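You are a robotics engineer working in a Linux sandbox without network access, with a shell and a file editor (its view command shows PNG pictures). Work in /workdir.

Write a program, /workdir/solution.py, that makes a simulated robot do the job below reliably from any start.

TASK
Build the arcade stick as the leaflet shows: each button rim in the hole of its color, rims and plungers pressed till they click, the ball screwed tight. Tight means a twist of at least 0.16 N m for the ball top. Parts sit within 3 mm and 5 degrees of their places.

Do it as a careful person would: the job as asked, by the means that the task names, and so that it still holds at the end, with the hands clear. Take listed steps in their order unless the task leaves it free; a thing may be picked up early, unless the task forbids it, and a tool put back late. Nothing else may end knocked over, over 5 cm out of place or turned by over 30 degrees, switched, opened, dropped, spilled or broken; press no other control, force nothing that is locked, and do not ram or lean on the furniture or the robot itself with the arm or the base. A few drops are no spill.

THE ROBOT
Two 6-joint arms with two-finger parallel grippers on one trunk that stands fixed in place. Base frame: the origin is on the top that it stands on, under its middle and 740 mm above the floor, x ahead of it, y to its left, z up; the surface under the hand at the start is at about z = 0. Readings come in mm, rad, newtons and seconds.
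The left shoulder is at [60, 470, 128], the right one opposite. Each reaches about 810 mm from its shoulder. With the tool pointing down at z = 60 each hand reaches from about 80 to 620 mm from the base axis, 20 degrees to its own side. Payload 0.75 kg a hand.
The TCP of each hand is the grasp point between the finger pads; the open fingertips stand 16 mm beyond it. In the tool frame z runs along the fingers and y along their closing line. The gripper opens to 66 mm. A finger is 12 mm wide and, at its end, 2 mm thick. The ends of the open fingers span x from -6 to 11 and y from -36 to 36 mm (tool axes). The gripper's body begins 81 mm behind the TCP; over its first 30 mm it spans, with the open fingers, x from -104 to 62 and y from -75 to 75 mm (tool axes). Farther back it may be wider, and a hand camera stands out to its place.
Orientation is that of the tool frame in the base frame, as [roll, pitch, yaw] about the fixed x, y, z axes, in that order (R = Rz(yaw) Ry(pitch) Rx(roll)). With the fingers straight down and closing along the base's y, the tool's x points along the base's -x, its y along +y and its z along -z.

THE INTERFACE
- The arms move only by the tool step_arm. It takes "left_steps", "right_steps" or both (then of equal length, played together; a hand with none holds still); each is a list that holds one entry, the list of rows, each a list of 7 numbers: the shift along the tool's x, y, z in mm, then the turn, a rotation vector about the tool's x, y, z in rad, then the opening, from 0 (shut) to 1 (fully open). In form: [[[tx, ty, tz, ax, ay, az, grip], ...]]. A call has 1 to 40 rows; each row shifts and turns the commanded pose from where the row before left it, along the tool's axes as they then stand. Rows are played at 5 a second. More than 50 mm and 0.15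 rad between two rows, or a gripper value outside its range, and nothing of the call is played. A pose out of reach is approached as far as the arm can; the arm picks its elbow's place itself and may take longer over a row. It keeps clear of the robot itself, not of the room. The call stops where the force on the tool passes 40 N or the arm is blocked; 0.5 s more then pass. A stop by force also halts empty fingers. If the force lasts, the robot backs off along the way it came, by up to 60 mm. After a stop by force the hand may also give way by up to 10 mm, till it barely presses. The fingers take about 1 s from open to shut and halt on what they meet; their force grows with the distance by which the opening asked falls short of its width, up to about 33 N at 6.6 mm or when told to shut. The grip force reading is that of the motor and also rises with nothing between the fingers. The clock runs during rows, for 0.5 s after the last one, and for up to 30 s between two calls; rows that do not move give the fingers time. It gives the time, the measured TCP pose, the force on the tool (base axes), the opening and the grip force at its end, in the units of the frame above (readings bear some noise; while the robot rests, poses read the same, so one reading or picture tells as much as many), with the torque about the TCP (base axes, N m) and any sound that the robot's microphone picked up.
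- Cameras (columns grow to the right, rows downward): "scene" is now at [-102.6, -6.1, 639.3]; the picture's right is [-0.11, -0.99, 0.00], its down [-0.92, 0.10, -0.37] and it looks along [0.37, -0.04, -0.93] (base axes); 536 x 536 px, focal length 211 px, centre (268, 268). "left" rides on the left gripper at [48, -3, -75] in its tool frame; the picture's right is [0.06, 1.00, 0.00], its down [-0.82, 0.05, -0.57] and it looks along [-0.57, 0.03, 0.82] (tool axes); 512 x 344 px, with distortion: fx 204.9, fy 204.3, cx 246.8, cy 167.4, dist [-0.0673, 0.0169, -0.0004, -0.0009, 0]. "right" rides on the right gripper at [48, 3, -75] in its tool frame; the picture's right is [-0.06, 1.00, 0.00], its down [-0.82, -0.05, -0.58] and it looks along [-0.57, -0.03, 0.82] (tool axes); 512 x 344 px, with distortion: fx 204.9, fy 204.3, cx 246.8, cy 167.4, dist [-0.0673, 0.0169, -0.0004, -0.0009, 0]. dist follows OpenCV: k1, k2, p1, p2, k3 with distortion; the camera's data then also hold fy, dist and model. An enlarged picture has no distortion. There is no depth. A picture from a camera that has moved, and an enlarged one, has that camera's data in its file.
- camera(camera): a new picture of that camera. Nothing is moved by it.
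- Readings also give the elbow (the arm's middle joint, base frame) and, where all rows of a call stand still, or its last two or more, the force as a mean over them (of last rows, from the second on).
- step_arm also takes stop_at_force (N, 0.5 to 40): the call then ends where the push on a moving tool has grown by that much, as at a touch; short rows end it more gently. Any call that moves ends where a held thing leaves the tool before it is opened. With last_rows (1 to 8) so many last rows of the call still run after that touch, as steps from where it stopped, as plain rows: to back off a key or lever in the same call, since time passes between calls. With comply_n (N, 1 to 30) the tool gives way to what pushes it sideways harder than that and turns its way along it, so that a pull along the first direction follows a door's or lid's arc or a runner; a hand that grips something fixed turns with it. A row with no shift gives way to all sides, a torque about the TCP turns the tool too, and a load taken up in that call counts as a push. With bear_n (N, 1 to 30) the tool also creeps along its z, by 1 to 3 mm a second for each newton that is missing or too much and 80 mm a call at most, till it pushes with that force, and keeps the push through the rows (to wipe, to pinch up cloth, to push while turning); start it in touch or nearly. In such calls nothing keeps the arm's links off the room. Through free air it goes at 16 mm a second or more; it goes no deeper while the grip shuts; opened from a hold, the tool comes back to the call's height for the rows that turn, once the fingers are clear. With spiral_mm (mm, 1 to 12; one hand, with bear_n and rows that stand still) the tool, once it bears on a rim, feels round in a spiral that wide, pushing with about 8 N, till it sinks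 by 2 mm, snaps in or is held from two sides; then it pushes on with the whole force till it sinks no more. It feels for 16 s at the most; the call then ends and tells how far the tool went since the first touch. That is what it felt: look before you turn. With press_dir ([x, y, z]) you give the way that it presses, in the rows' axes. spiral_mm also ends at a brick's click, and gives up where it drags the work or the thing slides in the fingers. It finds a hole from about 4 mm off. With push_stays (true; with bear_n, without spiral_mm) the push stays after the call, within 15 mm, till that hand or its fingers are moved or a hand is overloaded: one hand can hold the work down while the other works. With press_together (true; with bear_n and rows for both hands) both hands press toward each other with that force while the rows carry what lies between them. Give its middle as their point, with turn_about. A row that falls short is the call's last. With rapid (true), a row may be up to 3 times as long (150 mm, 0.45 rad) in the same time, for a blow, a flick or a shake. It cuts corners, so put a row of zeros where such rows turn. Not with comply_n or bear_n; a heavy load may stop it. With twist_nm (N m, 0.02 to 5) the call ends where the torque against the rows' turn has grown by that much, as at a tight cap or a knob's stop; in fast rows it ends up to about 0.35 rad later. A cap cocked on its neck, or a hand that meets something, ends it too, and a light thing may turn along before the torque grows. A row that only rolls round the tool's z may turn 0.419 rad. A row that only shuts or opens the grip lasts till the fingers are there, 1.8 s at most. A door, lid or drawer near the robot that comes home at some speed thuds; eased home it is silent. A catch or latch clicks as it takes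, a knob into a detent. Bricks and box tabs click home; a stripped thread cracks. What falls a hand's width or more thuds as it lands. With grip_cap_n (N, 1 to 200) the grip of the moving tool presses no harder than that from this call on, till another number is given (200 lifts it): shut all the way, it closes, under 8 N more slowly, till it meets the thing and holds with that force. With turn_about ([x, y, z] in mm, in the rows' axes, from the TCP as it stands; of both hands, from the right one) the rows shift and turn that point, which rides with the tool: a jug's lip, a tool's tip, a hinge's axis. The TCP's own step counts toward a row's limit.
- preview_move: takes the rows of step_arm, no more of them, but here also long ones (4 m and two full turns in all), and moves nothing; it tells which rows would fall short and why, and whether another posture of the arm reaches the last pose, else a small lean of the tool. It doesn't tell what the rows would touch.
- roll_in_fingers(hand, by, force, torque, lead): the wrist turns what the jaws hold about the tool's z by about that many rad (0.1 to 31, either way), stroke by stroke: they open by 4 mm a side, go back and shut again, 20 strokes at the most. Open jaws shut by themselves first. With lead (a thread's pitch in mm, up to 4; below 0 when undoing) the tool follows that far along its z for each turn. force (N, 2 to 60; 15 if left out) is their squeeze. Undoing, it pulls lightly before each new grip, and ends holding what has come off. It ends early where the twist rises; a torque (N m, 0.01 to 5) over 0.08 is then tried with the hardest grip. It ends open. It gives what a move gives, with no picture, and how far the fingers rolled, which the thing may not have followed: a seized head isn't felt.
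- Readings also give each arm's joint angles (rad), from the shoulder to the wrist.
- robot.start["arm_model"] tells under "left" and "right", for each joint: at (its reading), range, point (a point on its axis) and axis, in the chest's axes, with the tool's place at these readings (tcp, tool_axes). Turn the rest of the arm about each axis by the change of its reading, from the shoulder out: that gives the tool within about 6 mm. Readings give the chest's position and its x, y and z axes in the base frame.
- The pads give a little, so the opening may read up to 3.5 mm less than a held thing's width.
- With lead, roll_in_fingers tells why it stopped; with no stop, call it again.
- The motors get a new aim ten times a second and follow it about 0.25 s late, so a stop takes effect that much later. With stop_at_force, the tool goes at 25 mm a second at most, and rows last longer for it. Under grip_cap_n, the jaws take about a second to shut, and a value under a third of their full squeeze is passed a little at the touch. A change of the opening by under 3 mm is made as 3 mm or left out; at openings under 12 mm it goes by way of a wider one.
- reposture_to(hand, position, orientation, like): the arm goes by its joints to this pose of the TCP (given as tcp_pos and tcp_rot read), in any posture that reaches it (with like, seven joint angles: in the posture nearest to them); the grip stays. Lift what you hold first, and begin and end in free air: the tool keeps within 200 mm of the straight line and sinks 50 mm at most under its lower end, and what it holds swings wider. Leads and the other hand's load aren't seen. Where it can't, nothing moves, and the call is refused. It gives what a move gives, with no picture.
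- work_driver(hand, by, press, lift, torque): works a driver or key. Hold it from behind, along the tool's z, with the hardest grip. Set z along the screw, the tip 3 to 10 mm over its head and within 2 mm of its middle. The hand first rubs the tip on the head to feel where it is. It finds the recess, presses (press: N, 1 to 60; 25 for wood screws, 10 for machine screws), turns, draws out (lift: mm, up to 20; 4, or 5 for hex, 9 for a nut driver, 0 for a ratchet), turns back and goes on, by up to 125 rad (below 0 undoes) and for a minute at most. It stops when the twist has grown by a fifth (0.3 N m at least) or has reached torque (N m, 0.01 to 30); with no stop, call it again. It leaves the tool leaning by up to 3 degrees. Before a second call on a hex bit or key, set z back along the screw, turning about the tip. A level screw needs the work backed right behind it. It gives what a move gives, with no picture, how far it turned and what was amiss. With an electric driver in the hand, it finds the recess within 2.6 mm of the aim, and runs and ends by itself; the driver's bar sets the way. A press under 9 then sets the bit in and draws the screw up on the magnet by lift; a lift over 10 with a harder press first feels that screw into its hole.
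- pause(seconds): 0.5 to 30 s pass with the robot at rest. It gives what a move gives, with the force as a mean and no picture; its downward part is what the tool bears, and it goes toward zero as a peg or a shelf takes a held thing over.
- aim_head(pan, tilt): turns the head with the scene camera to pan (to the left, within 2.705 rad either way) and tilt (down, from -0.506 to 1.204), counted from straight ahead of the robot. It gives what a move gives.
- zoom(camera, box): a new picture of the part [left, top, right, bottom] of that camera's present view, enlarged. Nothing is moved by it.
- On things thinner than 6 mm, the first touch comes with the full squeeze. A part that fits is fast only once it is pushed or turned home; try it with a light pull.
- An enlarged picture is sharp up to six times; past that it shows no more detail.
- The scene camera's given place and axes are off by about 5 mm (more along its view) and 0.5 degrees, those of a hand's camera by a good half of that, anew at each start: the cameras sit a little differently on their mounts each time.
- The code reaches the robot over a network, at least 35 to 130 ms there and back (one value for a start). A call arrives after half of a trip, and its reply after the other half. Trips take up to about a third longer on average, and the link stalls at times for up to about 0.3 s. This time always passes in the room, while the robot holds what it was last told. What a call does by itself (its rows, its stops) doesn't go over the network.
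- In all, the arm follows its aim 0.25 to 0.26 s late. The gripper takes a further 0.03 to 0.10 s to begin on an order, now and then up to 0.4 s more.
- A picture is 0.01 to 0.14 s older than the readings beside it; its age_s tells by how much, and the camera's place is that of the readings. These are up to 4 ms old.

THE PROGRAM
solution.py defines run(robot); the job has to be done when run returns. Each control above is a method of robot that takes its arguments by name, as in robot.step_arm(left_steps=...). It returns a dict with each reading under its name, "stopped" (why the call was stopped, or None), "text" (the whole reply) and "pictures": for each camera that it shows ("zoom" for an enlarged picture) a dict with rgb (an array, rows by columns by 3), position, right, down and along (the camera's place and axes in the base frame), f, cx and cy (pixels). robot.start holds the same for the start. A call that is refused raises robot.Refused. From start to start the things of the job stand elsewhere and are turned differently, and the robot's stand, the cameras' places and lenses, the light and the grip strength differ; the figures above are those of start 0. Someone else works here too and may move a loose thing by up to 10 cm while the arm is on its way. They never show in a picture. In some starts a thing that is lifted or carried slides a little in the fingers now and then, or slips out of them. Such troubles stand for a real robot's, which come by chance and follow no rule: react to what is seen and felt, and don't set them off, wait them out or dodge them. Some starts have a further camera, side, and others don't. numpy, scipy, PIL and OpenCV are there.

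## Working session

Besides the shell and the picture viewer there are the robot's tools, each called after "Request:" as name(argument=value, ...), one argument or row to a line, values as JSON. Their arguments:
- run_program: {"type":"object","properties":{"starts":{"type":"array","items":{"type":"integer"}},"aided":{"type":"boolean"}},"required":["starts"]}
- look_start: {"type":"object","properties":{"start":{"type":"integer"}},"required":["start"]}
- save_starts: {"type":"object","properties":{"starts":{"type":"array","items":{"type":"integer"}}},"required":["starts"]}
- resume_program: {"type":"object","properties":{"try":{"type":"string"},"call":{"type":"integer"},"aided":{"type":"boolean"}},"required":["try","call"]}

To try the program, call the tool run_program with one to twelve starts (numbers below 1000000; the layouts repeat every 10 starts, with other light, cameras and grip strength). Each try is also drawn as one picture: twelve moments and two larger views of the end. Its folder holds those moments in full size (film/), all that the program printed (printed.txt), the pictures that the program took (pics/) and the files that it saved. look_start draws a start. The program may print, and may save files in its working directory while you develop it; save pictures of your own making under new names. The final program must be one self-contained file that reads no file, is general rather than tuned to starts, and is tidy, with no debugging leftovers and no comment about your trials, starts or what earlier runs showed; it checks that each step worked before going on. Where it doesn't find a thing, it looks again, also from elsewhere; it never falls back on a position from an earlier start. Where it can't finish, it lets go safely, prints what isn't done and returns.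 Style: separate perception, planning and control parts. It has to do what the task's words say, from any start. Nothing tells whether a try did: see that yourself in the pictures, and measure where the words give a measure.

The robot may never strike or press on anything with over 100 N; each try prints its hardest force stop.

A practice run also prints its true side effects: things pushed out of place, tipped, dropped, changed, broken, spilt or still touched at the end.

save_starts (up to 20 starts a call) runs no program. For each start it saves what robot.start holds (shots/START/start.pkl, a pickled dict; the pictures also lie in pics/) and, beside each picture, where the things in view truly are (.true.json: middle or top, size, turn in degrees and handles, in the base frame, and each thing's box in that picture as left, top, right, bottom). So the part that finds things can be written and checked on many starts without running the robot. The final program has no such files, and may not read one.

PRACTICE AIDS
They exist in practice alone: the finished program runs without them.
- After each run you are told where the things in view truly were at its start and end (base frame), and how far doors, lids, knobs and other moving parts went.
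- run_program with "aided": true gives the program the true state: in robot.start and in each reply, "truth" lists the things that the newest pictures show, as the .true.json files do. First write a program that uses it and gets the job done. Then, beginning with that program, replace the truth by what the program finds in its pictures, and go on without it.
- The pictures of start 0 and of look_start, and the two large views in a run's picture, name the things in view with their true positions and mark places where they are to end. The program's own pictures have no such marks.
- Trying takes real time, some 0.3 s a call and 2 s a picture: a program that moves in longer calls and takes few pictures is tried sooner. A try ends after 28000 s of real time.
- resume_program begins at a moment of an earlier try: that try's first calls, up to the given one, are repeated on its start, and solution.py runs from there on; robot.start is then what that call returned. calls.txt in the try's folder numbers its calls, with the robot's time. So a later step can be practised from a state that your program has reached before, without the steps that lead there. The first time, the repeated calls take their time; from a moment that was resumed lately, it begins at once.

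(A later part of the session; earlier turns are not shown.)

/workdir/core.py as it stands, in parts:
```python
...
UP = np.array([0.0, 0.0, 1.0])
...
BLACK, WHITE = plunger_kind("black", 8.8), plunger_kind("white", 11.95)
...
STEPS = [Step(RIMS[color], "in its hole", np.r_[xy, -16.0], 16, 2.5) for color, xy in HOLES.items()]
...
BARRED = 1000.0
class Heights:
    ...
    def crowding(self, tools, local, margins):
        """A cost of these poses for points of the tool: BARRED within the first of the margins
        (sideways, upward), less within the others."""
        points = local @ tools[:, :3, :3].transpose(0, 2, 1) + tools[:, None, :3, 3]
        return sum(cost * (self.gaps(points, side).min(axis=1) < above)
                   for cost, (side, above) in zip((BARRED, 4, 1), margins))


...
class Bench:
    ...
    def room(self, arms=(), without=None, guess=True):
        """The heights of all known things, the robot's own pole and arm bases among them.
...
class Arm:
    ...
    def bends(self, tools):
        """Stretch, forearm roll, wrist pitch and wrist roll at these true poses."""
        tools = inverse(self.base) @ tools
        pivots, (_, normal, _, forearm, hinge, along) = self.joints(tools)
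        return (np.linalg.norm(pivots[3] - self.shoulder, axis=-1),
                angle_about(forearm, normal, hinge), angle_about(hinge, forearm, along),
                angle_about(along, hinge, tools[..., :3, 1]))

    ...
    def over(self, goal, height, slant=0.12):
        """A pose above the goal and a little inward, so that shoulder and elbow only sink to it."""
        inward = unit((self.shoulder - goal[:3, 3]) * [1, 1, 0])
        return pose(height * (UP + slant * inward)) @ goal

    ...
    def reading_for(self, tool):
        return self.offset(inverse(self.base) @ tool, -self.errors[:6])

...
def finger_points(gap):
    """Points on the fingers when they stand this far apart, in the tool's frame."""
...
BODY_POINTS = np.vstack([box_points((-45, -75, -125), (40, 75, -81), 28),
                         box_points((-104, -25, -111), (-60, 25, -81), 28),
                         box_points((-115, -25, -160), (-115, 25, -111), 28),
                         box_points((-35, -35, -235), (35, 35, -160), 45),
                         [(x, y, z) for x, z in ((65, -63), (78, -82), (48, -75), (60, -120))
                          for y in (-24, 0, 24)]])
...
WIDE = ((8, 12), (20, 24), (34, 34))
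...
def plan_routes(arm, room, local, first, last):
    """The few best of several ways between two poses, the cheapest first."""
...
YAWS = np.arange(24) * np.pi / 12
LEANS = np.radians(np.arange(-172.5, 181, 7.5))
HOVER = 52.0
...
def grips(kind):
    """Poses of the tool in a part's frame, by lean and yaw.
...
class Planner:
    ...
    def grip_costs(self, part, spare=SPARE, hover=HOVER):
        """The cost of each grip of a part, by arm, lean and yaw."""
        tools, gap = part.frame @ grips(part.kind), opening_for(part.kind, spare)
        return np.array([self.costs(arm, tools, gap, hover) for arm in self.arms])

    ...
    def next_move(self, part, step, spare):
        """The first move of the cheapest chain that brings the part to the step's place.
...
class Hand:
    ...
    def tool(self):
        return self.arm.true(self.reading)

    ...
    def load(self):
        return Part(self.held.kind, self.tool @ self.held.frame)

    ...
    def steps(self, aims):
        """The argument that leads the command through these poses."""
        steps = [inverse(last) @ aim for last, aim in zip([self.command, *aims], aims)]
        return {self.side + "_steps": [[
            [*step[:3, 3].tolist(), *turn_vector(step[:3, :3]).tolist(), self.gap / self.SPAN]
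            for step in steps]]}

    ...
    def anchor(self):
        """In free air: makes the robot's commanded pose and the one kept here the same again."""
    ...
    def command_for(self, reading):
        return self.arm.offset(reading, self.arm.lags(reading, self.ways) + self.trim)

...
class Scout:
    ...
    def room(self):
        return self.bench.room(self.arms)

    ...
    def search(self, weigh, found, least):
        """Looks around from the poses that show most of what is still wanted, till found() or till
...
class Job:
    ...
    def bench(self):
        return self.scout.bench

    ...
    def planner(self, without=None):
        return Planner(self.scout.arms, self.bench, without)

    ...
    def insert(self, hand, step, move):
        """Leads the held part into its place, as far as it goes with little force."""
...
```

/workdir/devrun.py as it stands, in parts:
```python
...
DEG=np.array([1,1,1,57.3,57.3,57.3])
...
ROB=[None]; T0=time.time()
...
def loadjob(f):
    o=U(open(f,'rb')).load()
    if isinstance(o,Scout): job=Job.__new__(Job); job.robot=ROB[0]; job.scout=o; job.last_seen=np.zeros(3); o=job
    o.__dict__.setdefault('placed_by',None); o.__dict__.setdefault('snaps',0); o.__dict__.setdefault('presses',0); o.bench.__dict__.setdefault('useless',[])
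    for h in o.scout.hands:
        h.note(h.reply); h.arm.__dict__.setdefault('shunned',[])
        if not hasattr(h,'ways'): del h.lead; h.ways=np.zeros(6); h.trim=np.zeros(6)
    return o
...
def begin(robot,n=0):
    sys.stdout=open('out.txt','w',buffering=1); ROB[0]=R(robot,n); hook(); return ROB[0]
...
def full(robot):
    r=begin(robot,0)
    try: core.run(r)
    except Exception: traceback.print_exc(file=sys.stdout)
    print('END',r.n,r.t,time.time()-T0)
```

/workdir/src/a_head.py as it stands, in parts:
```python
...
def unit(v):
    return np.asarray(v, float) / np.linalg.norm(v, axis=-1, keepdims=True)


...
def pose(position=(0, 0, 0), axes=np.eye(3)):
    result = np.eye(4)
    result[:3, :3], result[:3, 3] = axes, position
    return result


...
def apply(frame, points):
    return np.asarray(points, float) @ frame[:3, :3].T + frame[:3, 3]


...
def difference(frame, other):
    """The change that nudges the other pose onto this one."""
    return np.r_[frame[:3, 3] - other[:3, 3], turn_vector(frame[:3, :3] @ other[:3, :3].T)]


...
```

Request:
resume_program(
  try="030_start120",
  call=840,
)

```text
start 120: the program ran to its end; ended at 1413 s after 263 calls; force stops 0; side effects: none; picture: runs/033_start120/film.png
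truly, at the start (base frame, mm): arcade stick case middle [208.0, -60.0, 47.0], turned -89.0 degrees; dust cover middle [370.0, -267.0, 15.0], turned -86.0 degrees; shaft sleeve middle [303.0, -456.0, 14.0], turned -64.0 degrees; red button rim middle [253.0, 264.0, 12.0], turned -81.0 degrees; yellow button rim middle [11.0, 285.0, 12.0], turned 122.0 degrees; green button rim middle [316.0, 261.0, 12.0], turned -148.0 degrees; blue button rim middle [327.0, 137.0, 12.0], turned -165.0 degrees; orange button rim middle [491.0, 220.0, 12.0], turned 63.0 degrees; purple button rim middle [70.0, 165.0, 12.0], turned -130.0 degrees; pink button rim middle [414.0, -49.0, 12.0], turned 152.0 degrees; teal button rim middle [401.0, 266.0, 12.0], turned 40.0 degrees; white plunger middle [55.0, -240.0, 11.0], turned -169.0 degrees; white plunger middle [402.0, -175.0, 11.0], turned -86.0 degrees; white plunger middle [6.0, -124.0, 11.0], turned -115.0 degrees; white plunger middle [257.0, -325.0, 11.0], turned 109.0 degrees; white plunger middle [433.0, -456.0, 11.0], turned 101.0 degrees
truly, at the end (base frame, mm): arcade stick case middle [208.0, -60.0, 47.0], turned -89.0 degrees; dust cover middle [370.0, -267.0, 15.0], turned -86.0 degrees; shaft sleeve middle [303.0, -456.0, 14.0], turned -64.0 degrees; red button rim middle [208.0, -48.0, 48.0], turned -135.0 degrees; yellow button rim middle [219.0, -95.0, 48.0], turned -10.0 degrees; green button rim middle [216.0, -143.0, 48.0], turned -55.0 degrees; blue button rim middle [158.0, -45.0, 48.0], turned -134.0 degrees; orange button rim middle [169.0, -93.0, 48.0], turned 17.0 degrees; purple button rim middle [166.0, -141.0, 48.0], turned 163.0 degrees; pink button rim middle [270.0, -130.0, 48.0], turned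 166.0 degrees; teal button rim middle [271.0, -174.0, 48.0], turned 98.0 degrees; white plunger middle [208.0, -48.0, 56.0], turned 177.0 degrees; white plunger middle [166.0, -141.0, 56.0], turned -55.0 degrees; white plunger middle [169.0, -93.0, 56.0], turned -118.0 degrees; white plunger middle [219.0, -95.0, 56.0], turned 136.0 degrees; white plunger middle [216.0, -143.0, 56.0], turned 165.0 degrees
```

```bash
cd /workdir && python3 summ.py 033; grep -E "^==" runs/033_start120/out.txt | cut -c1-220
```

```text
===== 033_start120 done 0
(0) [844] (right hand): the arm was blocked (arm near the robot's body); the commanded pose is now the measured one stopped in row 29 (right
(0) [844] white plunger in the blue rim: the right hand did not get to its goal
(0) [849] PREVIEW right hand would fall short: row 27, 33 (row 27: the arm would meet the robot's body; short by 6.0 mm and 0.035 rad; no cl
(0) [850] PREVIEW right hand would fall short: row 27, 32, 33 (row 27: the arm would meet the robot's body; short by 5.0 mm and 0.035 rad; n
(0) [851] PREVIEW right hand would fall short: row 27, 33 (row 27: the arm would meet the robot's body; short by 5.0 mm and 0.035 rad; no cl
(0) [853] PREVIEW right hand would fall short: row 29, 30 (row 29: the arm would meet the robot's body; short by 23.0 mm and 0.0 rad; no cle
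(0) [854] PREVIEW right hand would fall short: row 28, 29 (row 28: the arm would meet the robot's body; short by 20.0 mm and 0.0 rad; no cle
(0) [855] PREVIEW right hand would fall short: row 28, 29 (row 28: the arm would meet the robot's body; short by 19.0 mm and 0.0 rad; no cle
(0) [857] PREVIEW right hand would fall short: row 28, 33, 34 (row 28: the arm would meet the robot's body; short by 11.0 mm and 0.052 rad; 
(0) [858] PREVIEW right hand would fall short: row 29, 34, 35 (row 29: the arm would meet the robot's body; short by 10.0 mm and 0.07 rad; n
(0) [859] PREVIEW right hand would fall short: row 29, 35 (row 29: the arm would meet the robot's body; short by 10.0 mm and 0.07 rad; no cl
(0) [859] white plunger in the blue rim: no hand can bring the white plunger to its place
(0) [1101] Traceback (most recent call last):
(0) [1101]   File "solution.py", line 9, in run
(0) [1101]     job.do(STEPS[k])
(0) [1101]     ~~~~~~^^^^^^^^^^
(0) [1101]   File "/workdir/devrun.py", line 28, in g
(0) [1101]     r=fn(*a,**k); after(r,*a,**k); return r
(0) [1101]   File "/workdir/core.py", line 2086, in do
(0) [1101]     self.place(step)
(0) [1101]     ~~~~~~~~~~^^^^^^
(0) [1101]   File "/workdir/core.py", line 1955, in place
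(0) [1101]     move = self.choose(step)
(0) [1101]   File "/workdir/devrun.py", line 28, in g
(0) [1101]     r=fn(*a,**k); after(r,*a,**k); return r
(0) [1101]   File "/workdir/core.py", line 1828, in choose
(0) [1101]     raise Stuck(f"no {step.kind.name} was found that a hand can use")
(0) [1101] core.Stuck: no white plunger was found that a hand can use
== [842] t=0/2 white plunger in the blue rim from [  87.4 -342.8   12.9] [0. 0. 1.] arm 1 final cost 10.8 pick z [0.16, -0.59, -0.79] place z [-0.61, 0.0, -0.79]
```

```bash
cd /workdir && cat > solution.py <<'EOF'
import sys; sys.path.insert(0,'/workdir')
from devrun import *
import re
def run(robot):
    r=begin(robot,840)
    try:
        job=loadjob('/workdir/runs/030_start120/st/840.pkl'); h=job.scout.hands[1]; arm=h.arm
        part=[p for p in job.bench.loose if p.kind is WHITE][0]
        print('foot',arm.foot,'part',part.middle,np.linalg.norm((part.middle-arm.foot)[:2]),'errors',np.degrees(arm.errors[:6]))
        pl=job.planner(part); full=pl.grip_costs(part)[1]
        pl.room=job.bench.room((),part); rel=pl.grip_costs(part)[1]
        tools=part.frame@grips(WHITE); loc=np.vstack([BODY_POINTS,finger_points(40)]); h.gap=40
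        for i,j in zip(*np.nonzero(rel<BARRED)):
            T=tools[i,j]; back=T@pose([0,0,-80])
            route=plan_routes(arm,job.scout.room(),loc,h.tool,back)[0]
            tests=[T,arm.over(T,1,8),arm.over(T,52),arm.over(T,52,0),arm.over(T,52,-0.3),arm.over(T,26)]
            aims=[h.command_for(arm.reading_for(t)) for t in [*route[::-2][::-1],*tests]]
            t=robot.preview_move(**h.steps(aims))['text']
            m=re.search(r'fall short: row ([\d, ]+)',t); bad=[int(x)-1-len(aims)+len(tests) for x in m.group(1).split(',')] if m else []
            d=np.linalg.norm((apply(T,loc)-arm.foot)[:,:2],axis=1)
            print(round(np.degrees(LEANS[i])),round(np.degrees(YAWS[j])),'cost %.1f %.1f'%(rel[i,j],full[i,j]),'clear %.0f'%d.min(),loc[np.argmin(d)],np.round(arm.bends(T),2).tolist(),'bad',bad)
    except Exception: traceback.print_exc(file=sys.stdout)
EOF
```

```text
(no output)
```

Request:
resume_program(
  try="030_start120",
  call=840,
)

```text
start 120: the program ran to its end; ended at 1070 s after 124 calls; force stops 0; side effects: none; picture: runs/034_start120/film.png
truly, at the start (base frame, mm): arcade stick case middle [208.0, -60.0, 47.0], turned -89.0 degrees; dust cover middle [370.0, -267.0, 15.0], turned -86.0 degrees; shaft sleeve middle [303.0, -456.0, 14.0], turned -64.0 degrees; red button rim middle [253.0, 264.0, 12.0], turned -81.0 degrees; yellow button rim middle [11.0, 285.0, 12.0], turned 122.0 degrees; green button rim middle [316.0, 261.0, 12.0], turned -148.0 degrees; blue button rim middle [327.0, 137.0, 12.0], turned -165.0 degrees; orange button rim middle [491.0, 220.0, 12.0], turned 63.0 degrees; purple button rim middle [70.0, 165.0, 12.0], turned -130.0 degrees; pink button rim middle [414.0,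 -49.0, 12.0], turned 152.0 degrees; teal button rim middle [401.0, 266.0, 12.0], turned 40.0 degrees; white plunger middle [55.0, -240.0, 11.0], turned -169.0 degrees; white plunger middle [402.0, -175.0, 11.0], turned -86.0 degrees; white plunger middle [6.0, -124.0, 11.0], turned -115.0 degrees; white plunger middle [257.0, -325.0, 11.0], turned 109.0 degrees; white plunger middle [433.0, -456.0, 11.0], turned 101.0 degrees
truly, at the end (base frame, mm): arcade stick case middle [208.0, -60.0, 47.0], turned -89.0 degrees; shaft sleeve middle [303.0, -456.0, 14.0], turned -64.0 degrees; red button rim middle [208.0, -48.0, 48.0], turned -135.0 degrees; yellow button rim middle [219.0, -95.0, 48.0], turned -10.0 degrees; green button rim middle [216.0, -143.0, 48.0], turned -55.0 degrees; blue button rim middle [158.0, -45.0, 48.0], turned -134.0 degrees; orange button rim middle [169.0, -93.0, 48.0], turned 17.0 degrees; purple button rim middle [166.0, -141.0, 48.0], turned 163.0 degrees; pink button rim middle [270.0, -130.0, 48.0], turned 166.0 degrees; teal button rim middle [271.0, -174.0, 48.0], turned 98.0 degrees; white plunger middle [208.0, -48.0, 56.0], turned 177.0 degrees; white plunger middle [166.0, -141.0, 56.0], turned -55.0 degrees; white plunger middle [169.0, -93.0, 56.0], turned -118.0 degrees; white plunger middle [219.0, -95.0, 56.0], turned 136.0 degrees; white plunger middle [216.0, -143.0, 56.0], turned 165.0 degrees; white plunger middle [92.0, -344.0, 11.0], turned 153.0 degrees
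```

```bash
cd /workdir && d=$(ls -d runs/* | tail -1); wc -l $d/out.txt; head -120 $d/out.txt | cut -c1-170
```

```text
125 runs/034_start120/out.txt
foot [  54.4 -466.1    0. ] part [  87.4 -342.8   12.9] 127.7076592057831 errors [ 1.5  0.6 -0.  -2.2 -0.7 -1.6]
-45 0 cost 15.0 2024.0 clear 88 [ 40. -75. -81.] [226.11, 0.43, 1.26, 0.29] bad [1]
-45 15 cost 14.9 2023.9 clear 105 [ 11.7 -28.6   2. ] [246.02, 0.35, 1.3, 0.24] bad []
-45 30 cost 18.9 23.9 clear 108 [  9. -22.  16.] [261.92, 0.26, 1.34, 0.19] bad []
-45 105 cost 8.9 9.9 clear 112 [ 9. 22. 16.] [273.56, -0.16, 1.36, -0.14] bad []
-45 120 cost 9.4 1014.4 clear 108 [ 9. 22. 16.] [262.02, -0.25, 1.33, -0.2] bad []
-45 135 cost 5.4 2014.4 clear 105 [11.7 28.6  2. ] [246.15, -0.34, 1.3, -0.26] bad []
-45 150 cost 15.0 2024.0 clear 88 [ 40.  75. -81.] [226.27, -0.42, 1.25, -0.31] bad [1]
-45 165 cost 15.6 2024.6 clear 66 [ 40.  75. -81.] [202.77, -0.5, 1.2, -0.35] bad [0, 1, 2, 5]
-45 180 cost 17.0 2026.0 clear 49 [ 40.  75. -81.] [176.16, -0.58, 1.16, -0.38] bad [0, 1, 2, 3, 4, 5]
-45 330 cost 19.1 2028.1 clear 49 [ 40. -75. -81.] [175.95, 0.59, 1.17, 0.37] bad [0, 1, 2, 3, 5]
-45 345 cost 15.6 2024.6 clear 66 [ 40. -75. -81.] [202.59, 0.51, 1.21, 0.33] bad [0, 1]
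-38 0 cost 12.7 2022.7 clear 78 [ 40. -75. -81.] [213.84, 0.41, 1.19, 0.37] bad [0, 1]
-38 15 cost 12.4 2022.4 clear 98 [ 40. -75. -81.] [232.09, 0.33, 1.23, 0.3] bad []
-38 30 cost 13.4 1022.4 clear 108 [  9. -22.  16.] [246.69, 0.25, 1.26, 0.23] bad []
-38 105 cost 3.4 8.4 clear 112 [ 9. 22. 16.] [257.4, -0.16, 1.28, -0.17] bad []
-38 120 cost 3.9 2012.9 clear 108 [ 9. 22. 16.] [246.78, -0.24, 1.26, -0.24] bad []
-38 135 cost 2.9 2012.9 clear 99 [ 40.  75. -81.] [232.21, -0.32, 1.22, -0.32] bad []
-38 150 cost 12.7 2022.7 clear 78 [ 40.  75. -81.] [213.99, -0.4, 1.18, -0.38] bad [1, 2]
-38 165 cost 13.6 2023.6 clear 60 [ 40.  75. -81.] [192.51, -0.48, 1.14, -0.45] bad [0, 1, 2, 5]
-38 180 cost 15.6 2025.6 clear 49 [ 40.  75. -81.] [168.32, -0.55, 1.11, -0.51] bad [0, 1, 2, 3, 5]
-38 330 cost 15.6 2025.6 clear 49 [ 40. -75. -81.] [168.14, 0.56, 1.12, 0.5] bad [0, 1, 2, 5]
-38 345 cost 13.6 2023.6 clear 60 [ 40. -75. -81.] [192.35, 0.49, 1.15, 0.44] bad [0, 1]
-30 0 cost 12.3 2022.3 clear 68 [ 40. -75. -81.] [201.91, 0.38, 1.12, 0.47] bad []
-30 15 cost 11.8 2021.8 clear 87 [ 40. -75. -81.] [217.96, 0.31, 1.16, 0.37] bad []
-30 30 cost 12.6 2021.6 clear 99 [ 78. -24. -82.] [230.85, 0.23, 1.18, 0.28] bad []
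-30 45 cost 9.0 1010.0 clear 102 [ 78. -24. -82.] [240.28, 0.16, 1.2, 0.18] bad []
-30 105 cost 2.5 1007.5 clear 102 [ 78.  24. -82.] [240.34, -0.14, 1.2, -0.2] bad []
-30 120 cost 2.1 2012.1 clear 99 [ 78.  24. -82.] [230.93, -0.22, 1.18, -0.3] bad []
-30 135 cost 4.3 2014.3 clear 87 [ 40.  75. -81.] [218.06, -0.29, 1.15, -0.39] bad []
-30 150 cost 12.3 2022.3 clear 68 [ 40.  75. -81.] [202.04, -0.37, 1.12, -0.48] bad [1, 2]
-30 165 cost 13.3 2023.3 clear 55 [ 40.  75. -81.] [183.29, -0.44, 1.08, -0.58] bad [0, 1, 2]
-30 345 cost 13.3 2023.3 clear 55 [ 40. -75. -81.] [183.14, 0.45, 1.09, 0.57] bad [1, 2]
-22 0 cost 12.2 2022.2 clear 60 [ 40. -75. -81.] [190.6, 0.33, 1.06, 0.59] bad []
-22 15 cost 11.6 2021.6 clear 75 [ 40. -75. -81.] [203.84, 0.27, 1.09, 0.47] bad []
-22 30 cost 11.2 2021.2 clear 88 [ 78. -24. -82.] [214.55, 0.21, 1.11, 0.34] bad []
-22 45 cost 4.5 1009.5 clear 88 [ 78. -24. -82.] [222.43, 0.14, 1.12, 0.22] bad []
-22 60 cost 2.0 1006.0 clear 91 [ 78. -24. -82.] [227.25, 0.08, 1.13, 0.11] bad []
-22 75 cost 1.9 1005.9 clear 95 [ 78.   0. -82.] [228.88, 0.01, 1.14, -0.01] bad []
-22 90 cost 2.0 1006.0 clear 91 [ 78.  24. -82.] [227.27, -0.06, 1.13, -0.13] bad []
-22 105 cost 1.0 1007.0 clear 88 [ 78.  24. -82.] [222.48, -0.12, 1.12, -0.25] bad []
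-22 120 cost 1.7 2011.7 clear 88 [ 78.  24. -82.] [214.62, -0.19, 1.1, -0.37] bad []
-22 135 cost 11.6 2021.6 clear 75 [ 40.  75. -81.] [203.92, -0.25, 1.08, -0.49] bad [1]
-22 150 cost 12.2 2022.2 clear 60 [ 40.  75. -81.] [190.71, -0.32, 1.05, -0.62] bad [1, 2]
-22 165 cost 13.1 2023.1 clear 53 [ 40.  75. -81.] [175.41, -0.37, 1.02, -0.75] bad [0, 1, 2]
-22 345 cost 13.1 2023.1 clear 53 [ 40. -75. -81.] [175.29, 0.39, 1.03, 0.73] bad [1, 2]
-15 0 cost 12.3 2022.3 clear 53 [ 40. -75. -81.] [180.23, 0.26, 1.0, 0.76] bad []
-15 15 cost 11.7 2021.7 clear 64 [ 40. -75. -81.] [189.99, 0.22, 1.02, 0.59] bad []
-15 30 cost 11.3 2021.3 clear 79 [ 78. -24. -82.] [197.99, 0.17, 1.03, 0.44] bad []
-15 45 cost 3.6 1013.6 clear 75 [ 78. -24. -82.] [203.93, 0.12, 1.05, 0.28] bad []
-15 60 cost 1.0 1006.0 clear 77 [ 78. -24. -82.] [207.57, 0.06, 1.05, 0.13] bad []
-15 75 cost 0.9 1005.9 clear 81 [ 78.   0. -82.] [208.81, 0.01, 1.06, -0.01] bad []
-15 90 cost 1.0 1006.0 clear 77 [ 78.  24. -82.] [207.59, -0.04, 1.05, -0.16] bad []
-15 105 cost 1.1 1007.1 clear 75 [ 78.  24. -82.] [203.96, -0.1, 1.04, -0.31] bad []
-15 120 cost 1.8 2011.8 clear 79 [ 78.  24. -82.] [198.05, -0.15, 1.03, -0.46] bad [1]
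-15 135 cost 11.7 2021.7 clear 64 [ 40.  75. -81.] [190.06, -0.2, 1.01, -0.62] bad [1]
-15 150 cost 12.3 2022.3 clear 53 [ 40.  75. -81.] [180.3, -0.24, 0.99, -0.79] bad [1, 2]
-15 165 cost 13.1 2023.1 clear 53 [  40.   75. -125.] [169.21, -0.28, 0.97, -0.97] bad [0, 1, 2, 3]
-15 345 cost 13.1 2023.1 clear 53 [  40.  -75. -125.] [169.13, 0.3, 0.97, 0.95] bad [0, 1]
-7 0 cost 12.6 2022.6 clear 49 [ 40. -75. -81.] [171.17, 0.16, 0.94, 0.99] bad [1]
-7 15 cost 12.2 2022.2 clear 54 [ 40. -75. -81.] [176.77, 0.13, 0.95, 0.77] bad [1]
-7 30 cost 11.9 2021.9 clear 68 [ 40. -75. -81.] [181.44, 0.11, 0.96, 0.57] bad [1]
-7 45 cost 11.7 2021.7 clear 64 [ 78. -24. -82.] [184.94, 0.08, 0.97, 0.37] bad [1]
-7 60 cost 1.6 1007.6 clear 63 [ 78. -24. -82.] [187.11, 0.04, 0.97, 0.18] bad []
-7 75 cost 1.5 1006.5 clear 67 [ 78.   0. -82.] [187.85, 0.01, 0.97, -0.01] bad []
-7 90 cost 1.6 1007.6 clear 63 [ 78.  24. -82.] [187.12, -0.02, 0.97, -0.2] bad []
-7 105 cost 1.7 2011.7 clear 64 [ 78.  24. -82.] [184.96, -0.05, 0.97, -0.4] bad [1]
-7 120 cost 4.4 2014.4 clear 69 [ 40.  75. -81.] [181.47, -0.08, 0.96, -0.59] bad [1]
-7 135 cost 12.2 2022.2 clear 54 [ 40.  75. -81.] [176.8, -0.11, 0.95, -0.8] bad [0, 1, 2]
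-7 150 cost 12.6 2022.6 clear 49 [ 40.  75. -81.] [171.21, -0.13, 0.94, -1.01] bad [0, 1]
0 30 cost 13.0 2023.0 clear 56 [  40.  -75. -125.] [165.23, 0.01, 0.9, 0.75] bad [0, 1]
0 45 cost 12.9 2022.9 clear 54 [ 78. -24. -82.] [165.72, 0.01, 0.9, 0.49] bad [0, 1]
0 60 cost 3.4 2013.4 clear 50 [ 78. -24. -82.] [166.03, 0.01, 0.9, 0.24] bad [0, 1]
0 75 cost 2.9 1012.9 clear 54 [ 78.   0. -82.] [166.13, 0.01, 0.9, -0.02] bad [1]
0 90 cost 2.9 2012.9 clear 50 [ 78.  24. -82.] [166.03, 0.01, 0.9, -0.27] bad [1, 2]
0 105 cost 3.4 2013.4 clear 54 [ 78.  24. -82.] [165.72, 0.01, 0.9, -0.52] bad [0, 1]
0 120 cost 13.0 2023.0 clear 56 [  40.   75. -125.] [165.23, 0.01, 0.9, -0.78] bad [0, 1, 2]
7 180 cost 12.8 2022.8 clear 48 [ -45.   75. -103.] [168.96, 0.16, 0.95, -2.11] bad [0, 1]
7 195 cost 12.5 2022.5 clear 45 [-45.  75. -81.] [173.22, 0.14, 0.96, -2.33] bad [1, 2]
7 210 cost 12.2 2022.2 clear 56 [-45.  75. -81.] [176.8, 0.11, 0.98, -2.55] bad [1, 2]
7 225 cost 12.1 2022.1 clear 40 [-115.   25. -111.] [179.5, 0.08, 0.98, -2.75] bad [0, 1]
7 285 cost 2.5 2012.5 clear 40 [-115.  -25. -111.] [179.52, -0.06, 0.98, 2.72] bad [1, 2]
7 300 cost 4.7 2014.7 clear 56 [-45. -75. -81.] [176.82, -0.09, 0.97, 2.52] bad [0, 1, 2]
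7 315 cost 12.5 2022.5 clear 45 [-45. -75. -81.] [173.25, -0.11, 0.96, 2.3] bad [0, 1, 2]
7 330 cost 12.8 2022.8 clear 48 [ -45.  -75. -103.] [168.99, -0.13, 0.95, 2.08] bad [0, 1, 2]
15 165 cost 13.2 2023.2 clear 53 [ -23.8   75.  -103. ] [167.79, 0.3, 0.98, -2.14] bad [0, 1, 2]
15 180 cost 12.5 2022.5 clear 49 [-45.  75. -81.] [177.54, 0.27, 1.01, -2.34] bad [1]
15 195 cost 11.9 2021.9 clear 54 [-45.  75. -81.] [186.17, 0.22, 1.03, -2.52] bad []
15 210 cost 11.6 2021.6 clear 66 [-115.   25. -111.] [193.27, 0.17, 1.05, -2.68] bad []
15 225 cost 13.3 2023.3 clear 48 [-115.   25. -111.] [198.56, 0.12, 1.06, -2.84] bad [1]
15 285 cost 2.9 2012.9 clear 48 [-115.  -25. -111.] [198.59, -0.1, 1.06, 2.82] bad [1]
15 300 cost 2.1 2012.1 clear 66 [-115.  -25. -111.] [193.32, -0.15, 1.04, 2.66] bad [1, 2]
15 315 cost 11.9 2021.9 clear 54 [-45. -75. -81.] [186.23, -0.2, 1.02, 2.49] bad [1, 2]
15 330 cost 12.5 2022.5 clear 49 [-45. -75. -81.] [177.61, -0.25, 1.0, 2.31] bad [1, 2]
15 345 cost 13.2 2023.2 clear 53 [-23.8 -75.  -81. ] [167.86, -0.28, 0.97, 2.12] bad [0, 1, 2]
22 165 cost 13.2 2023.2 clear 53 [ -45.   75. -103.] [173.39, 0.4, 1.04, -2.37] bad [0, 1, 2]
22 180 cost 12.3 2022.3 clear 54 [-45.  75. -81.] [187.55, 0.34, 1.07, -2.52] bad []
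22 195 cost 11.7 2021.7 clear 65 [-45.  75. -81.] [199.85, 0.28, 1.1, -2.65] bad []
22 210 cost 12.9 2022.9 clear 70 [-104.   25.  -81.] [209.84, 0.21, 1.12, -2.78] bad []
22 300 cost 3.2 2013.2 clear 70 [-104.  -25.  -81.] [209.91, -0.19, 1.12, 2.76] bad []
22 315 cost 4.2 2014.2 clear 65 [-45. -75. -81.] [199.93, -0.26, 1.09, 2.63] bad [1]
22 330 cost 12.3 2022.3 clear 54 [-45. -75. -81.] [187.65, -0.32, 1.07, 2.49] bad [1, 2]
22 345 cost 13.2 2023.2 clear 53 [ -45.  -75. -103.] [173.5, -0.38, 1.03, 2.35] bad [1, 2]
30 165 cost 13.9 2023.9 clear 53 [-45.  75. -81.] [180.76, 0.46, 1.11, -2.54] bad [1, 2]
30 180 cost 12.5 2022.5 clear 61 [-45.  75. -81.] [198.61, 0.39, 1.14, -2.65] bad []
30 195 cost 13.2 2023.2 clear 77 [-45.  75. -81.] [213.9, 0.31, 1.17, -2.75] bad []
30 300 cost 4.8 2014.8 clear 78 [-104.  -25.  -81.] [226.3, -0.22, 1.19, 2.83] bad []
30 315 cost 3.5 2013.5 clear 77 [-45. -75. -81.] [214.01, -0.3, 1.17, 2.73] bad []
30 330 cost 12.4 2022.4 clear 61 [-45. -75. -81.] [198.73, -0.37, 1.13, 2.63] bad [1, 2]
30 345 cost 13.4 2023.4 clear 53 [-45. -75. -81.] [180.9, -0.45, 1.1, 2.53] bad [0, 1, 2]
38 0 cost 20.0 2030.0 clear 48 [-23.8 -75.  -81. ] [166.42, -0.56, 1.13, 2.59] bad [0, 1, 2, 3, 5]
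38 150 cost 20.0 2030.0 clear 48 [-23.8  75.  -81. ] [166.24, 0.57, 1.13, -2.6] bad [0, 1, 2, 5]
38 165 cost 15.9 2025.9 clear 56 [-45.  75. -81.] [189.59, 0.5, 1.17, -2.68] bad [1, 2]
38 180 cost 16.3 2026.3 clear 70 [-45.  75. -81.] [210.37, 0.42, 1.21, -2.75] bad []
38 195 cost 17.3 2027.3 clear 89 [-45.  75. -81.] [228.04, 0.34, 1.24, -2.83] bad []
38 315 cost 7.5 2017.5 clear 89 [-45. -75. -81.] [228.16, -0.32, 1.24, 2.81] bad []
38 330 cost 8.6 2018.6 clear 70 [-45. -75. -81.] [210.51, -0.41, 1.2, 2.74] bad [1]
38 345 cost 15.9 2025.9 clear 56 [-45. -75. -81.] [189.75, -0.49, 1.16, 2.67] bad [0, 1, 2]
45 0 cost 22.1 2032.1 clear 48 [-45. -75. -81.] [173.73, -0.59, 1.18, 2.73] bad [0, 1, 2, 3, 5]
45 150 cost 24.1 2034.1 clear 48 [-45.  75. -81.] [173.53, 0.6, 1.19, -2.74] bad [0, 1, 2, 5]
```

```bash
cd /workdir && cat > solution.py <<'EOF'
import sys; sys.path.insert(0,'/workdir')
from devrun import *
import re
def run(robot):
    r=begin(robot,840)
    try:
        job=loadjob('/workdir/runs/030_start120/st/840.pkl'); h=job.scout.hands[1]; arm=h.arm
        part=[p for p in job.bench.loose if p.kind is WHITE][0]
        tools=part.frame@grips(WHITE); loc=np.vstack([BODY_POINTS,finger_points(40)]); h.gap=40
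        print('command-reading',difference(h.command,h.reading)*DEG,h.adrift)
        for rep in range(2):
          for lean,yaw in ((-37.5,105),(-15,75),(0,75),(22.5,300)):
            T=tools[np.argmin(abs(np.degrees(LEANS)-lean)),yaw//15]; back=T@pose([0,0,-80]); inw=unit((arm.foot-T[:3,3])*[1,1,0])
            route=plan_routes(arm,job.bench.room(),loc,h.tool,pose(-60*inw)@back)[0]
            out=[]
            for z in (0,26,52,80,110,150):
                ds=np.arange(-32,33,4)
                tests=[pose(UP*z+d*inw)@T for d in ds]
                aims=[arm.reading_for(t) for t in [*route[::-2][::-1],*tests]]
                t=robot.preview_move(**h.steps(aims))['text']
                m=re.search(r'fall short: row ([\d, ]+)',t); bad=[int(x)-1-len(aims)+len(tests) for x in m.group(1).split(',')] if m else []
                out.append((z,int(ds[bad[0]]) if bad else None,len(bad)))
            print(lean,yaw,np.linalg.norm((T[:3,3]-arm.foot)[:2]).round(),out)
          h.adrift=True; h.anchor(); print('anchored',difference(h.command,h.reading)*DEG)
    except Exception: traceback.print_exc(file=sys.stdout)
EOF
```

```text
(no output)
```

Request:
resume_program(
  try="030_start120",
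  call=840,
)

```text
start 120: the program ran to its end; ended at 1020 s after 50 calls; force stops 0; side effects: none; picture: runs/035_start120/film.png
truly, at the start (base frame, mm): arcade stick case middle [208.0, -60.0, 47.0], turned -89.0 degrees; dust cover middle [370.0, -267.0, 15.0], turned -86.0 degrees; shaft sleeve middle [303.0, -456.0, 14.0], turned -64.0 degrees; red button rim middle [253.0, 264.0, 12.0], turned -81.0 degrees; yellow button rim middle [11.0, 285.0, 12.0], turned 122.0 degrees; green button rim middle [316.0, 261.0, 12.0], turned -148.0 degrees; blue button rim middle [327.0, 137.0, 12.0], turned -165.0 degrees; orange button rim middle [491.0, 220.0, 12.0], turned 63.0 degrees; purple button rim middle [70.0, 165.0, 12.0], turned -130.0 degrees; pink button rim middle [414.0, -49.0, 12.0], turned 152.0 degrees; teal button rim middle [401.0, 266.0, 12.0], turned 40.0 degrees; white plunger middle [55.0, -240.0, 11.0], turned -169.0 degrees; white plunger middle [402.0, -175.0, 11.0], turned -86.0 degrees; white plunger middle [6.0, -124.0, 11.0], turned -115.0 degrees; white plunger middle [257.0, -325.0, 11.0], turned 109.0 degrees; white plunger middle [433.0, -456.0, 11.0], turned 101.0 degrees
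truly, at the end (base frame, mm): arcade stick case middle [208.0, -60.0, 47.0], turned -89.0 degrees; shaft sleeve middle [303.0, -456.0, 14.0], turned -64.0 degrees; red button rim middle [208.0, -48.0, 48.0], turned -135.0 degrees; yellow button rim middle [219.0, -95.0, 48.0], turned -10.0 degrees; green button rim middle [216.0, -143.0, 48.0], turned -55.0 degrees; blue button rim middle [158.0, -45.0, 48.0], turned -134.0 degrees; orange button rim middle [169.0, -93.0, 48.0], turned 17.0 degrees; purple button rim middle [166.0, -141.0, 48.0], turned 163.0 degrees; pink button rim middle [270.0, -130.0, 48.0], turned 166.0 degrees; teal button rim middle [271.0, -174.0, 48.0], turned 98.0 degrees; white plunger middle [208.0, -48.0, 56.0], turned 177.0 degrees; white plunger middle [166.0, -141.0, 56.0], turned -55.0 degrees; white plunger middle [169.0, -93.0, 56.0], turned -118.0 degrees; white plunger middle [219.0, -95.0, 56.0], turned 136.0 degrees; white plunger middle [216.0, -143.0, 56.0], turned 165.0 degrees; white plunger middle [92.0, -344.0, 11.0], turned 153.0 degrees
```

```bash
cd /workdir && d=$(ls -d runs/* | tail -1); cat $d/out.txt | cut -c1-170
```

```text
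command-reading [-0.5  1.8 17.1  2.4 -1.  -0.1] False
-37.5 105 137.0 [(0, 24, 3), (26, 24, 3), (52, 24, 3), (80, None, 0), (110, None, 0), (150, None, 0)]
-15 75 135.0 [(0, 16, 5), (26, 24, 3), (52, 24, 3), (80, None, 0), (110, None, 0), (150, None, 0)]
0 75 132.0 [(0, 0, 9), (26, 12, 6), (52, 20, 4), (80, None, 0), (110, None, 0), (150, None, 0)]
22.5 300 128.0 [(0, 4, 8), (26, 8, 7), (52, 16, 5), (80, None, 0), (110, None, 0), (150, None, 0)]
anchored [-0.3  1.4 15.2  2.  -0.9  0. ]
-37.5 105 137.0 [(0, 24, 3), (26, 20, 4), (52, 20, 4), (80, None, 0), (110, None, 0), (150, None, 0)]
-15 75 135.0 [(0, 16, 5), (26, 24, 3), (52, 24, 3), (80, None, 0), (110, None, 0), (150, None, 0)]
0 75 132.0 [(0, 0, 9), (26, 12, 6), (52, 20, 4), (80, None, 0), (110, None, 0), (150, None, 0)]
22.5 300 128.0 [(0, 4, 8), (26, 8, 7), (52, 16, 5), (80, None, 0), (110, None, 0), (150, None, 0)]
anchored [-0.   1.4 14.3  2.  -0.8  0. ]
```

```bash
cd /workdir && cat > t_r3.py <<'EOF'
from devrun import *
import core
class Fake: start=None; Refused=Exception
ROB[0]=Fake()
np.set_printoptions(precision=2)
for f in ('runs/030_start120/st/840.pkl','runs/033_start120/st/844.pkl','runs/032_start120/st/852.pkl','runs/032_start120/st/868.pkl'):
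    job=loadjob(f); h=job.scout.hands[1]; arm=h.arm
    print(f,h.tool[:3,3],h.tool[:3,2],np.round(arm.bends(h.tool),2),h.angles,h.reply['right_elbow'],h.gap,h.width,'left',job.scout.hands[0].tool[:3,3])
job=loadjob('runs/030_start120/st/840.pkl'); h=job.scout.hands[1]; arm=h.arm
part=[p for p in job.bench.loose if p.kind is WHITE][0]
m=job.planner(part).next_move(part,STEPS[15],16)
goal=arm.over(m.pick,HOVER)
loc=np.vstack([BODY_POINTS,finger_points(40)])
for T in plan_routes(arm,job.scout.room(),loc,h.tool,goal)[0]:
    print(T[:3,3],np.linalg.norm((T[:3,3]-arm.foot)[:2]).round(),T[:3,2],np.round(arm.bends(T),2),job.scout.room().crowding(T[None],loc,WIDE))
EOF
python3 t_r3.py
```

```text
runs/030_start120/st/840.pkl [162.13 -90.69 124.11] [-0.02  0.01 -1.  ] [435.46   0.04   1.25  -2.4 ] [1.248, 0.138, 0.0, 1.737, 0.073, 1.262, -2.37] [91.9, -375.0, 416.9] 0 0.0 left [340.25 477.42 199.7 ]
runs/033_start120/st/844.pkl [  87.65 -329.71   80.1 ] [ 0.2  -0.56 -0.81] [272.23  -0.18   1.48  -0.25] [1.566, -0.152, 0.0, 2.405, -0.141, 1.496, -0.22] [60.0, -456.9, 434.3] 39.9 40.0 left [340.25 477.42 199.7 ]
runs/032_start120/st/852.pkl [  88.55 -335.83   82.59] [ 0.14 -0.57 -0.81] [270.96  -0.15   1.5   -0.21] [1.511, -0.166, 0.0, 2.41, -0.11, 1.513, -0.187] [61.1, -461.0, 433.8] 39.9 40.0 left [343.75 478.62 199.49]
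runs/032_start120/st/868.pkl [  87.43 -335.31   81.75] [ 0.14 -0.58 -0.8 ] [271.54  -0.15   1.5   -0.2 ] [1.518, -0.157, 0.0, 2.409, -0.108, 1.513, -0.176] [61.0, -457.9, 434.0] 39.9 40.0 left [343.75 478.62 199.49]
[ 157.5  -105.28  121.47] 375.0 [ 0.02  0.03 -1.  ] [415.88   0.     1.19  -2.26] [0.]
[ 152.88 -119.88  118.83] 360.0 [ 0.06  0.04 -1.  ] [397.66  -0.04   1.15  -2.12] [0.]
[ 148.26 -134.47  116.2 ] 345.0 [ 0.1   0.04 -0.99] [380.95  -0.09   1.12  -1.96] [1.]
[ 143.63 -149.06  113.56] 329.0 [ 0.14  0.03 -0.99] [365.9   -0.14   1.1   -1.8 ] [1.]
[ 139.01 -163.66  110.92] 314.0 [ 0.18  0.01 -0.98] [352.55  -0.19   1.1   -1.63] [1.]
[ 134.39 -178.25  108.28] 299.0 [ 0.22 -0.01 -0.97] [340.9   -0.24   1.12  -1.47] [1.]
[ 129.76 -192.84  105.64] 283.0 [ 0.26 -0.05 -0.97] [330.87  -0.28   1.14  -1.31] [1.]
[ 125.14 -207.44  103.  ] 268.0 [ 0.28 -0.09 -0.95] [322.31  -0.31   1.18  -1.16] [1.]
[ 120.52 -222.03  100.36] 253.0 [ 0.31 -0.14 -0.94] [315.01  -0.33   1.22  -1.01] [1.]
[ 115.9  -236.62   97.72] 238.0 [ 0.32 -0.19 -0.93] [308.72  -0.33   1.26  -0.88] [1.]
[ 111.27 -251.22   95.08] 222.0 [ 0.33 -0.24 -0.91] [303.13  -0.33   1.3   -0.75] [1.]
[ 106.65 -265.81   92.44] 207.0 [ 0.32 -0.3  -0.9 ] [297.94  -0.31   1.35  -0.64] [0.]
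[ 102.03 -280.4    89.8 ] 192.0 [ 0.31 -0.36 -0.88] [292.85  -0.29   1.39  -0.53] [0.]
[  97.4  -294.99   87.16] 176.0 [ 0.29 -0.42 -0.86] [287.57  -0.26   1.42  -0.44] [1.]
[  92.78 -309.59   84.52] 161.0 [ 0.25 -0.48 -0.84] [281.82  -0.23   1.45  -0.35] [1.]
[  88.16 -324.18   81.88] 146.0 [ 0.21 -0.54 -0.82] [275.4   -0.19   1.48  -0.27] [5.]
[  83.53 -338.77   79.24] 131.0 [ 0.16 -0.59 -0.79] [268.1   -0.15   1.5   -0.2 ] [1005.]
[  83.53 -338.77   79.24] 131.0 [ 0.16 -0.59 -0.79] [268.1   -0.15   1.5   -0.2 ] [1005.]
```

```bash
cd /workdir && cat > t_self3.py <<'EOF'
from devrun import *
import itertools
arm,data=pickle.load(open('runs/031_start0/prev.pkl','rb'))
X=np.array([d[0] for d in data]); Y=np.array(["robot's body" in d[2] and 'no clear posture' in d[2] for d in data])
near=np.linalg.norm((X[:,:3,3]-arm.foot)[:,:2],axis=1)<262
near&=np.linalg.norm(X[:,:2,3],axis=1)>215
X,Y=X[near],Y[near]; print(len(X),Y.sum())
F=finger_points(66)
def rz(loc):
    P=loc@X[:,:3,:3].transpose(0,2,1)+X[:,None,:3,3]-arm.foot
    return np.linalg.norm(P[...,:2],axis=2),P[...,2],P
rf,zf,PF=rz(F); rb,zb,PB=rz(BODY_POINTS)
res=[]
for r1,h1,r2 in itertools.product(range(80,125,3),range(40,200,10),range(30,110,10)):
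    for tag,(r,z) in (('fing',(rf,zf)),('all',(np.hstack([rf,rb]),np.hstack([zf,zb])))):
        hit=(((r<r1)&(z<h1))|((r<r2)&(z<200))).any(axis=1)
        res.append(((hit!=Y).sum(),(Y&~hit).sum(),tag,r1,h1,r2))
for tag in ('fing','all'): print(sorted(r for r in res if r[2]==tag)[:6])
# nearest free points by bearing and height
P=np.hstack([PF,PB])[~Y].reshape(-1,3); r=np.linalg.norm(P[:,:2],axis=1); b=np.degrees(np.arctan2(P[:,1],P[:,0]))
for z in range(0,220,20):
    print(z,[int(r[(P[:,2]>=z)&(P[:,2]<z+20)&(b>=a)&(b<a+20)].min(initial=999)) for a in range(-40,120,20)])
EOF
python3 t_self3.py; python3 - <<'EOF'
import cv2,glob
fs=sorted(glob.glob('/workdir/runs/030_start120/film/*')); print(fs)
EOF
```

```text
599 139
[(np.int64(21), np.int64(11), 'fing', 116, 80, 50), (np.int64(22), np.int64(7), 'fing', 113, 90, 50), (np.int64(23), np.int64(9), 'fing', 113, 90, 40), (np.int64(23), np.int64(14), 'fing', 116, 80, 40), (np.int64(24), np.int64(4), 'fing', 116, 90, 50), (np.int64(24), np.int64(10), 'fing', 113, 90, 30)]
[(np.int64(28), np.int64(12), 'all', 113, 80, 30), (np.int64(29), np.int64(9), 'all', 116, 80, 30), (np.int64(32), np.int64(2), 'all', 113, 90, 30), (np.int64(33), np.int64(6), 'all', 110, 90, 30), (np.int64(34), np.int64(9), 'all', 107, 90, 30), (np.int64(34), np.int64(19), 'all', 110, 80, 30)]
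0 [127, 117, 134, 123, 130, 161, 98, 141]
20 [119, 117, 118, 118, 124, 107, 99, 124]
40 [116, 112, 113, 116, 120, 101, 106, 122]
60 [118, 108, 115, 116, 87, 103, 102, 120]
80 [106, 87, 84, 89, 69, 66, 70, 82]
100 [74, 70, 70, 62, 60, 62, 60, 68]
120 [56, 67, 62, 53, 36, 58, 53, 62]
140 [50, 57, 64, 47, 42, 34, 32, 42]
160 [45, 44, 38, 36, 40, 45, 32, 47]
180 [43, 31, 35, 37, 25, 21, 32, 25]
200 [42, 35, 31, 12, 28, 21, 23, 34]
['/workdir/runs/030_start120/film/00_0s.png', '/workdir/runs/030_start120/film/01_43s.png', '/workdir/runs/030_start120/film/02_87s.png', '/workdir/runs/030_start120/film/03_140s.png', '/workdir/runs/030_start120/film/04_202s.png', '/workdir/runs/030_start120/film/05_282s.png', '/workdir/runs/030_start120/film/06_392s.png', '/workdir/runs/030_start120/film/07_541s.png', '/workdir/runs/030_start120/film/08_706s.png', '/workdir/runs/030_start120/film/09_868s.png', '/workdir/runs/030_start120/film/10_1019s.png', '/workdir/runs/030_start120/film/11_1164s.png']
```

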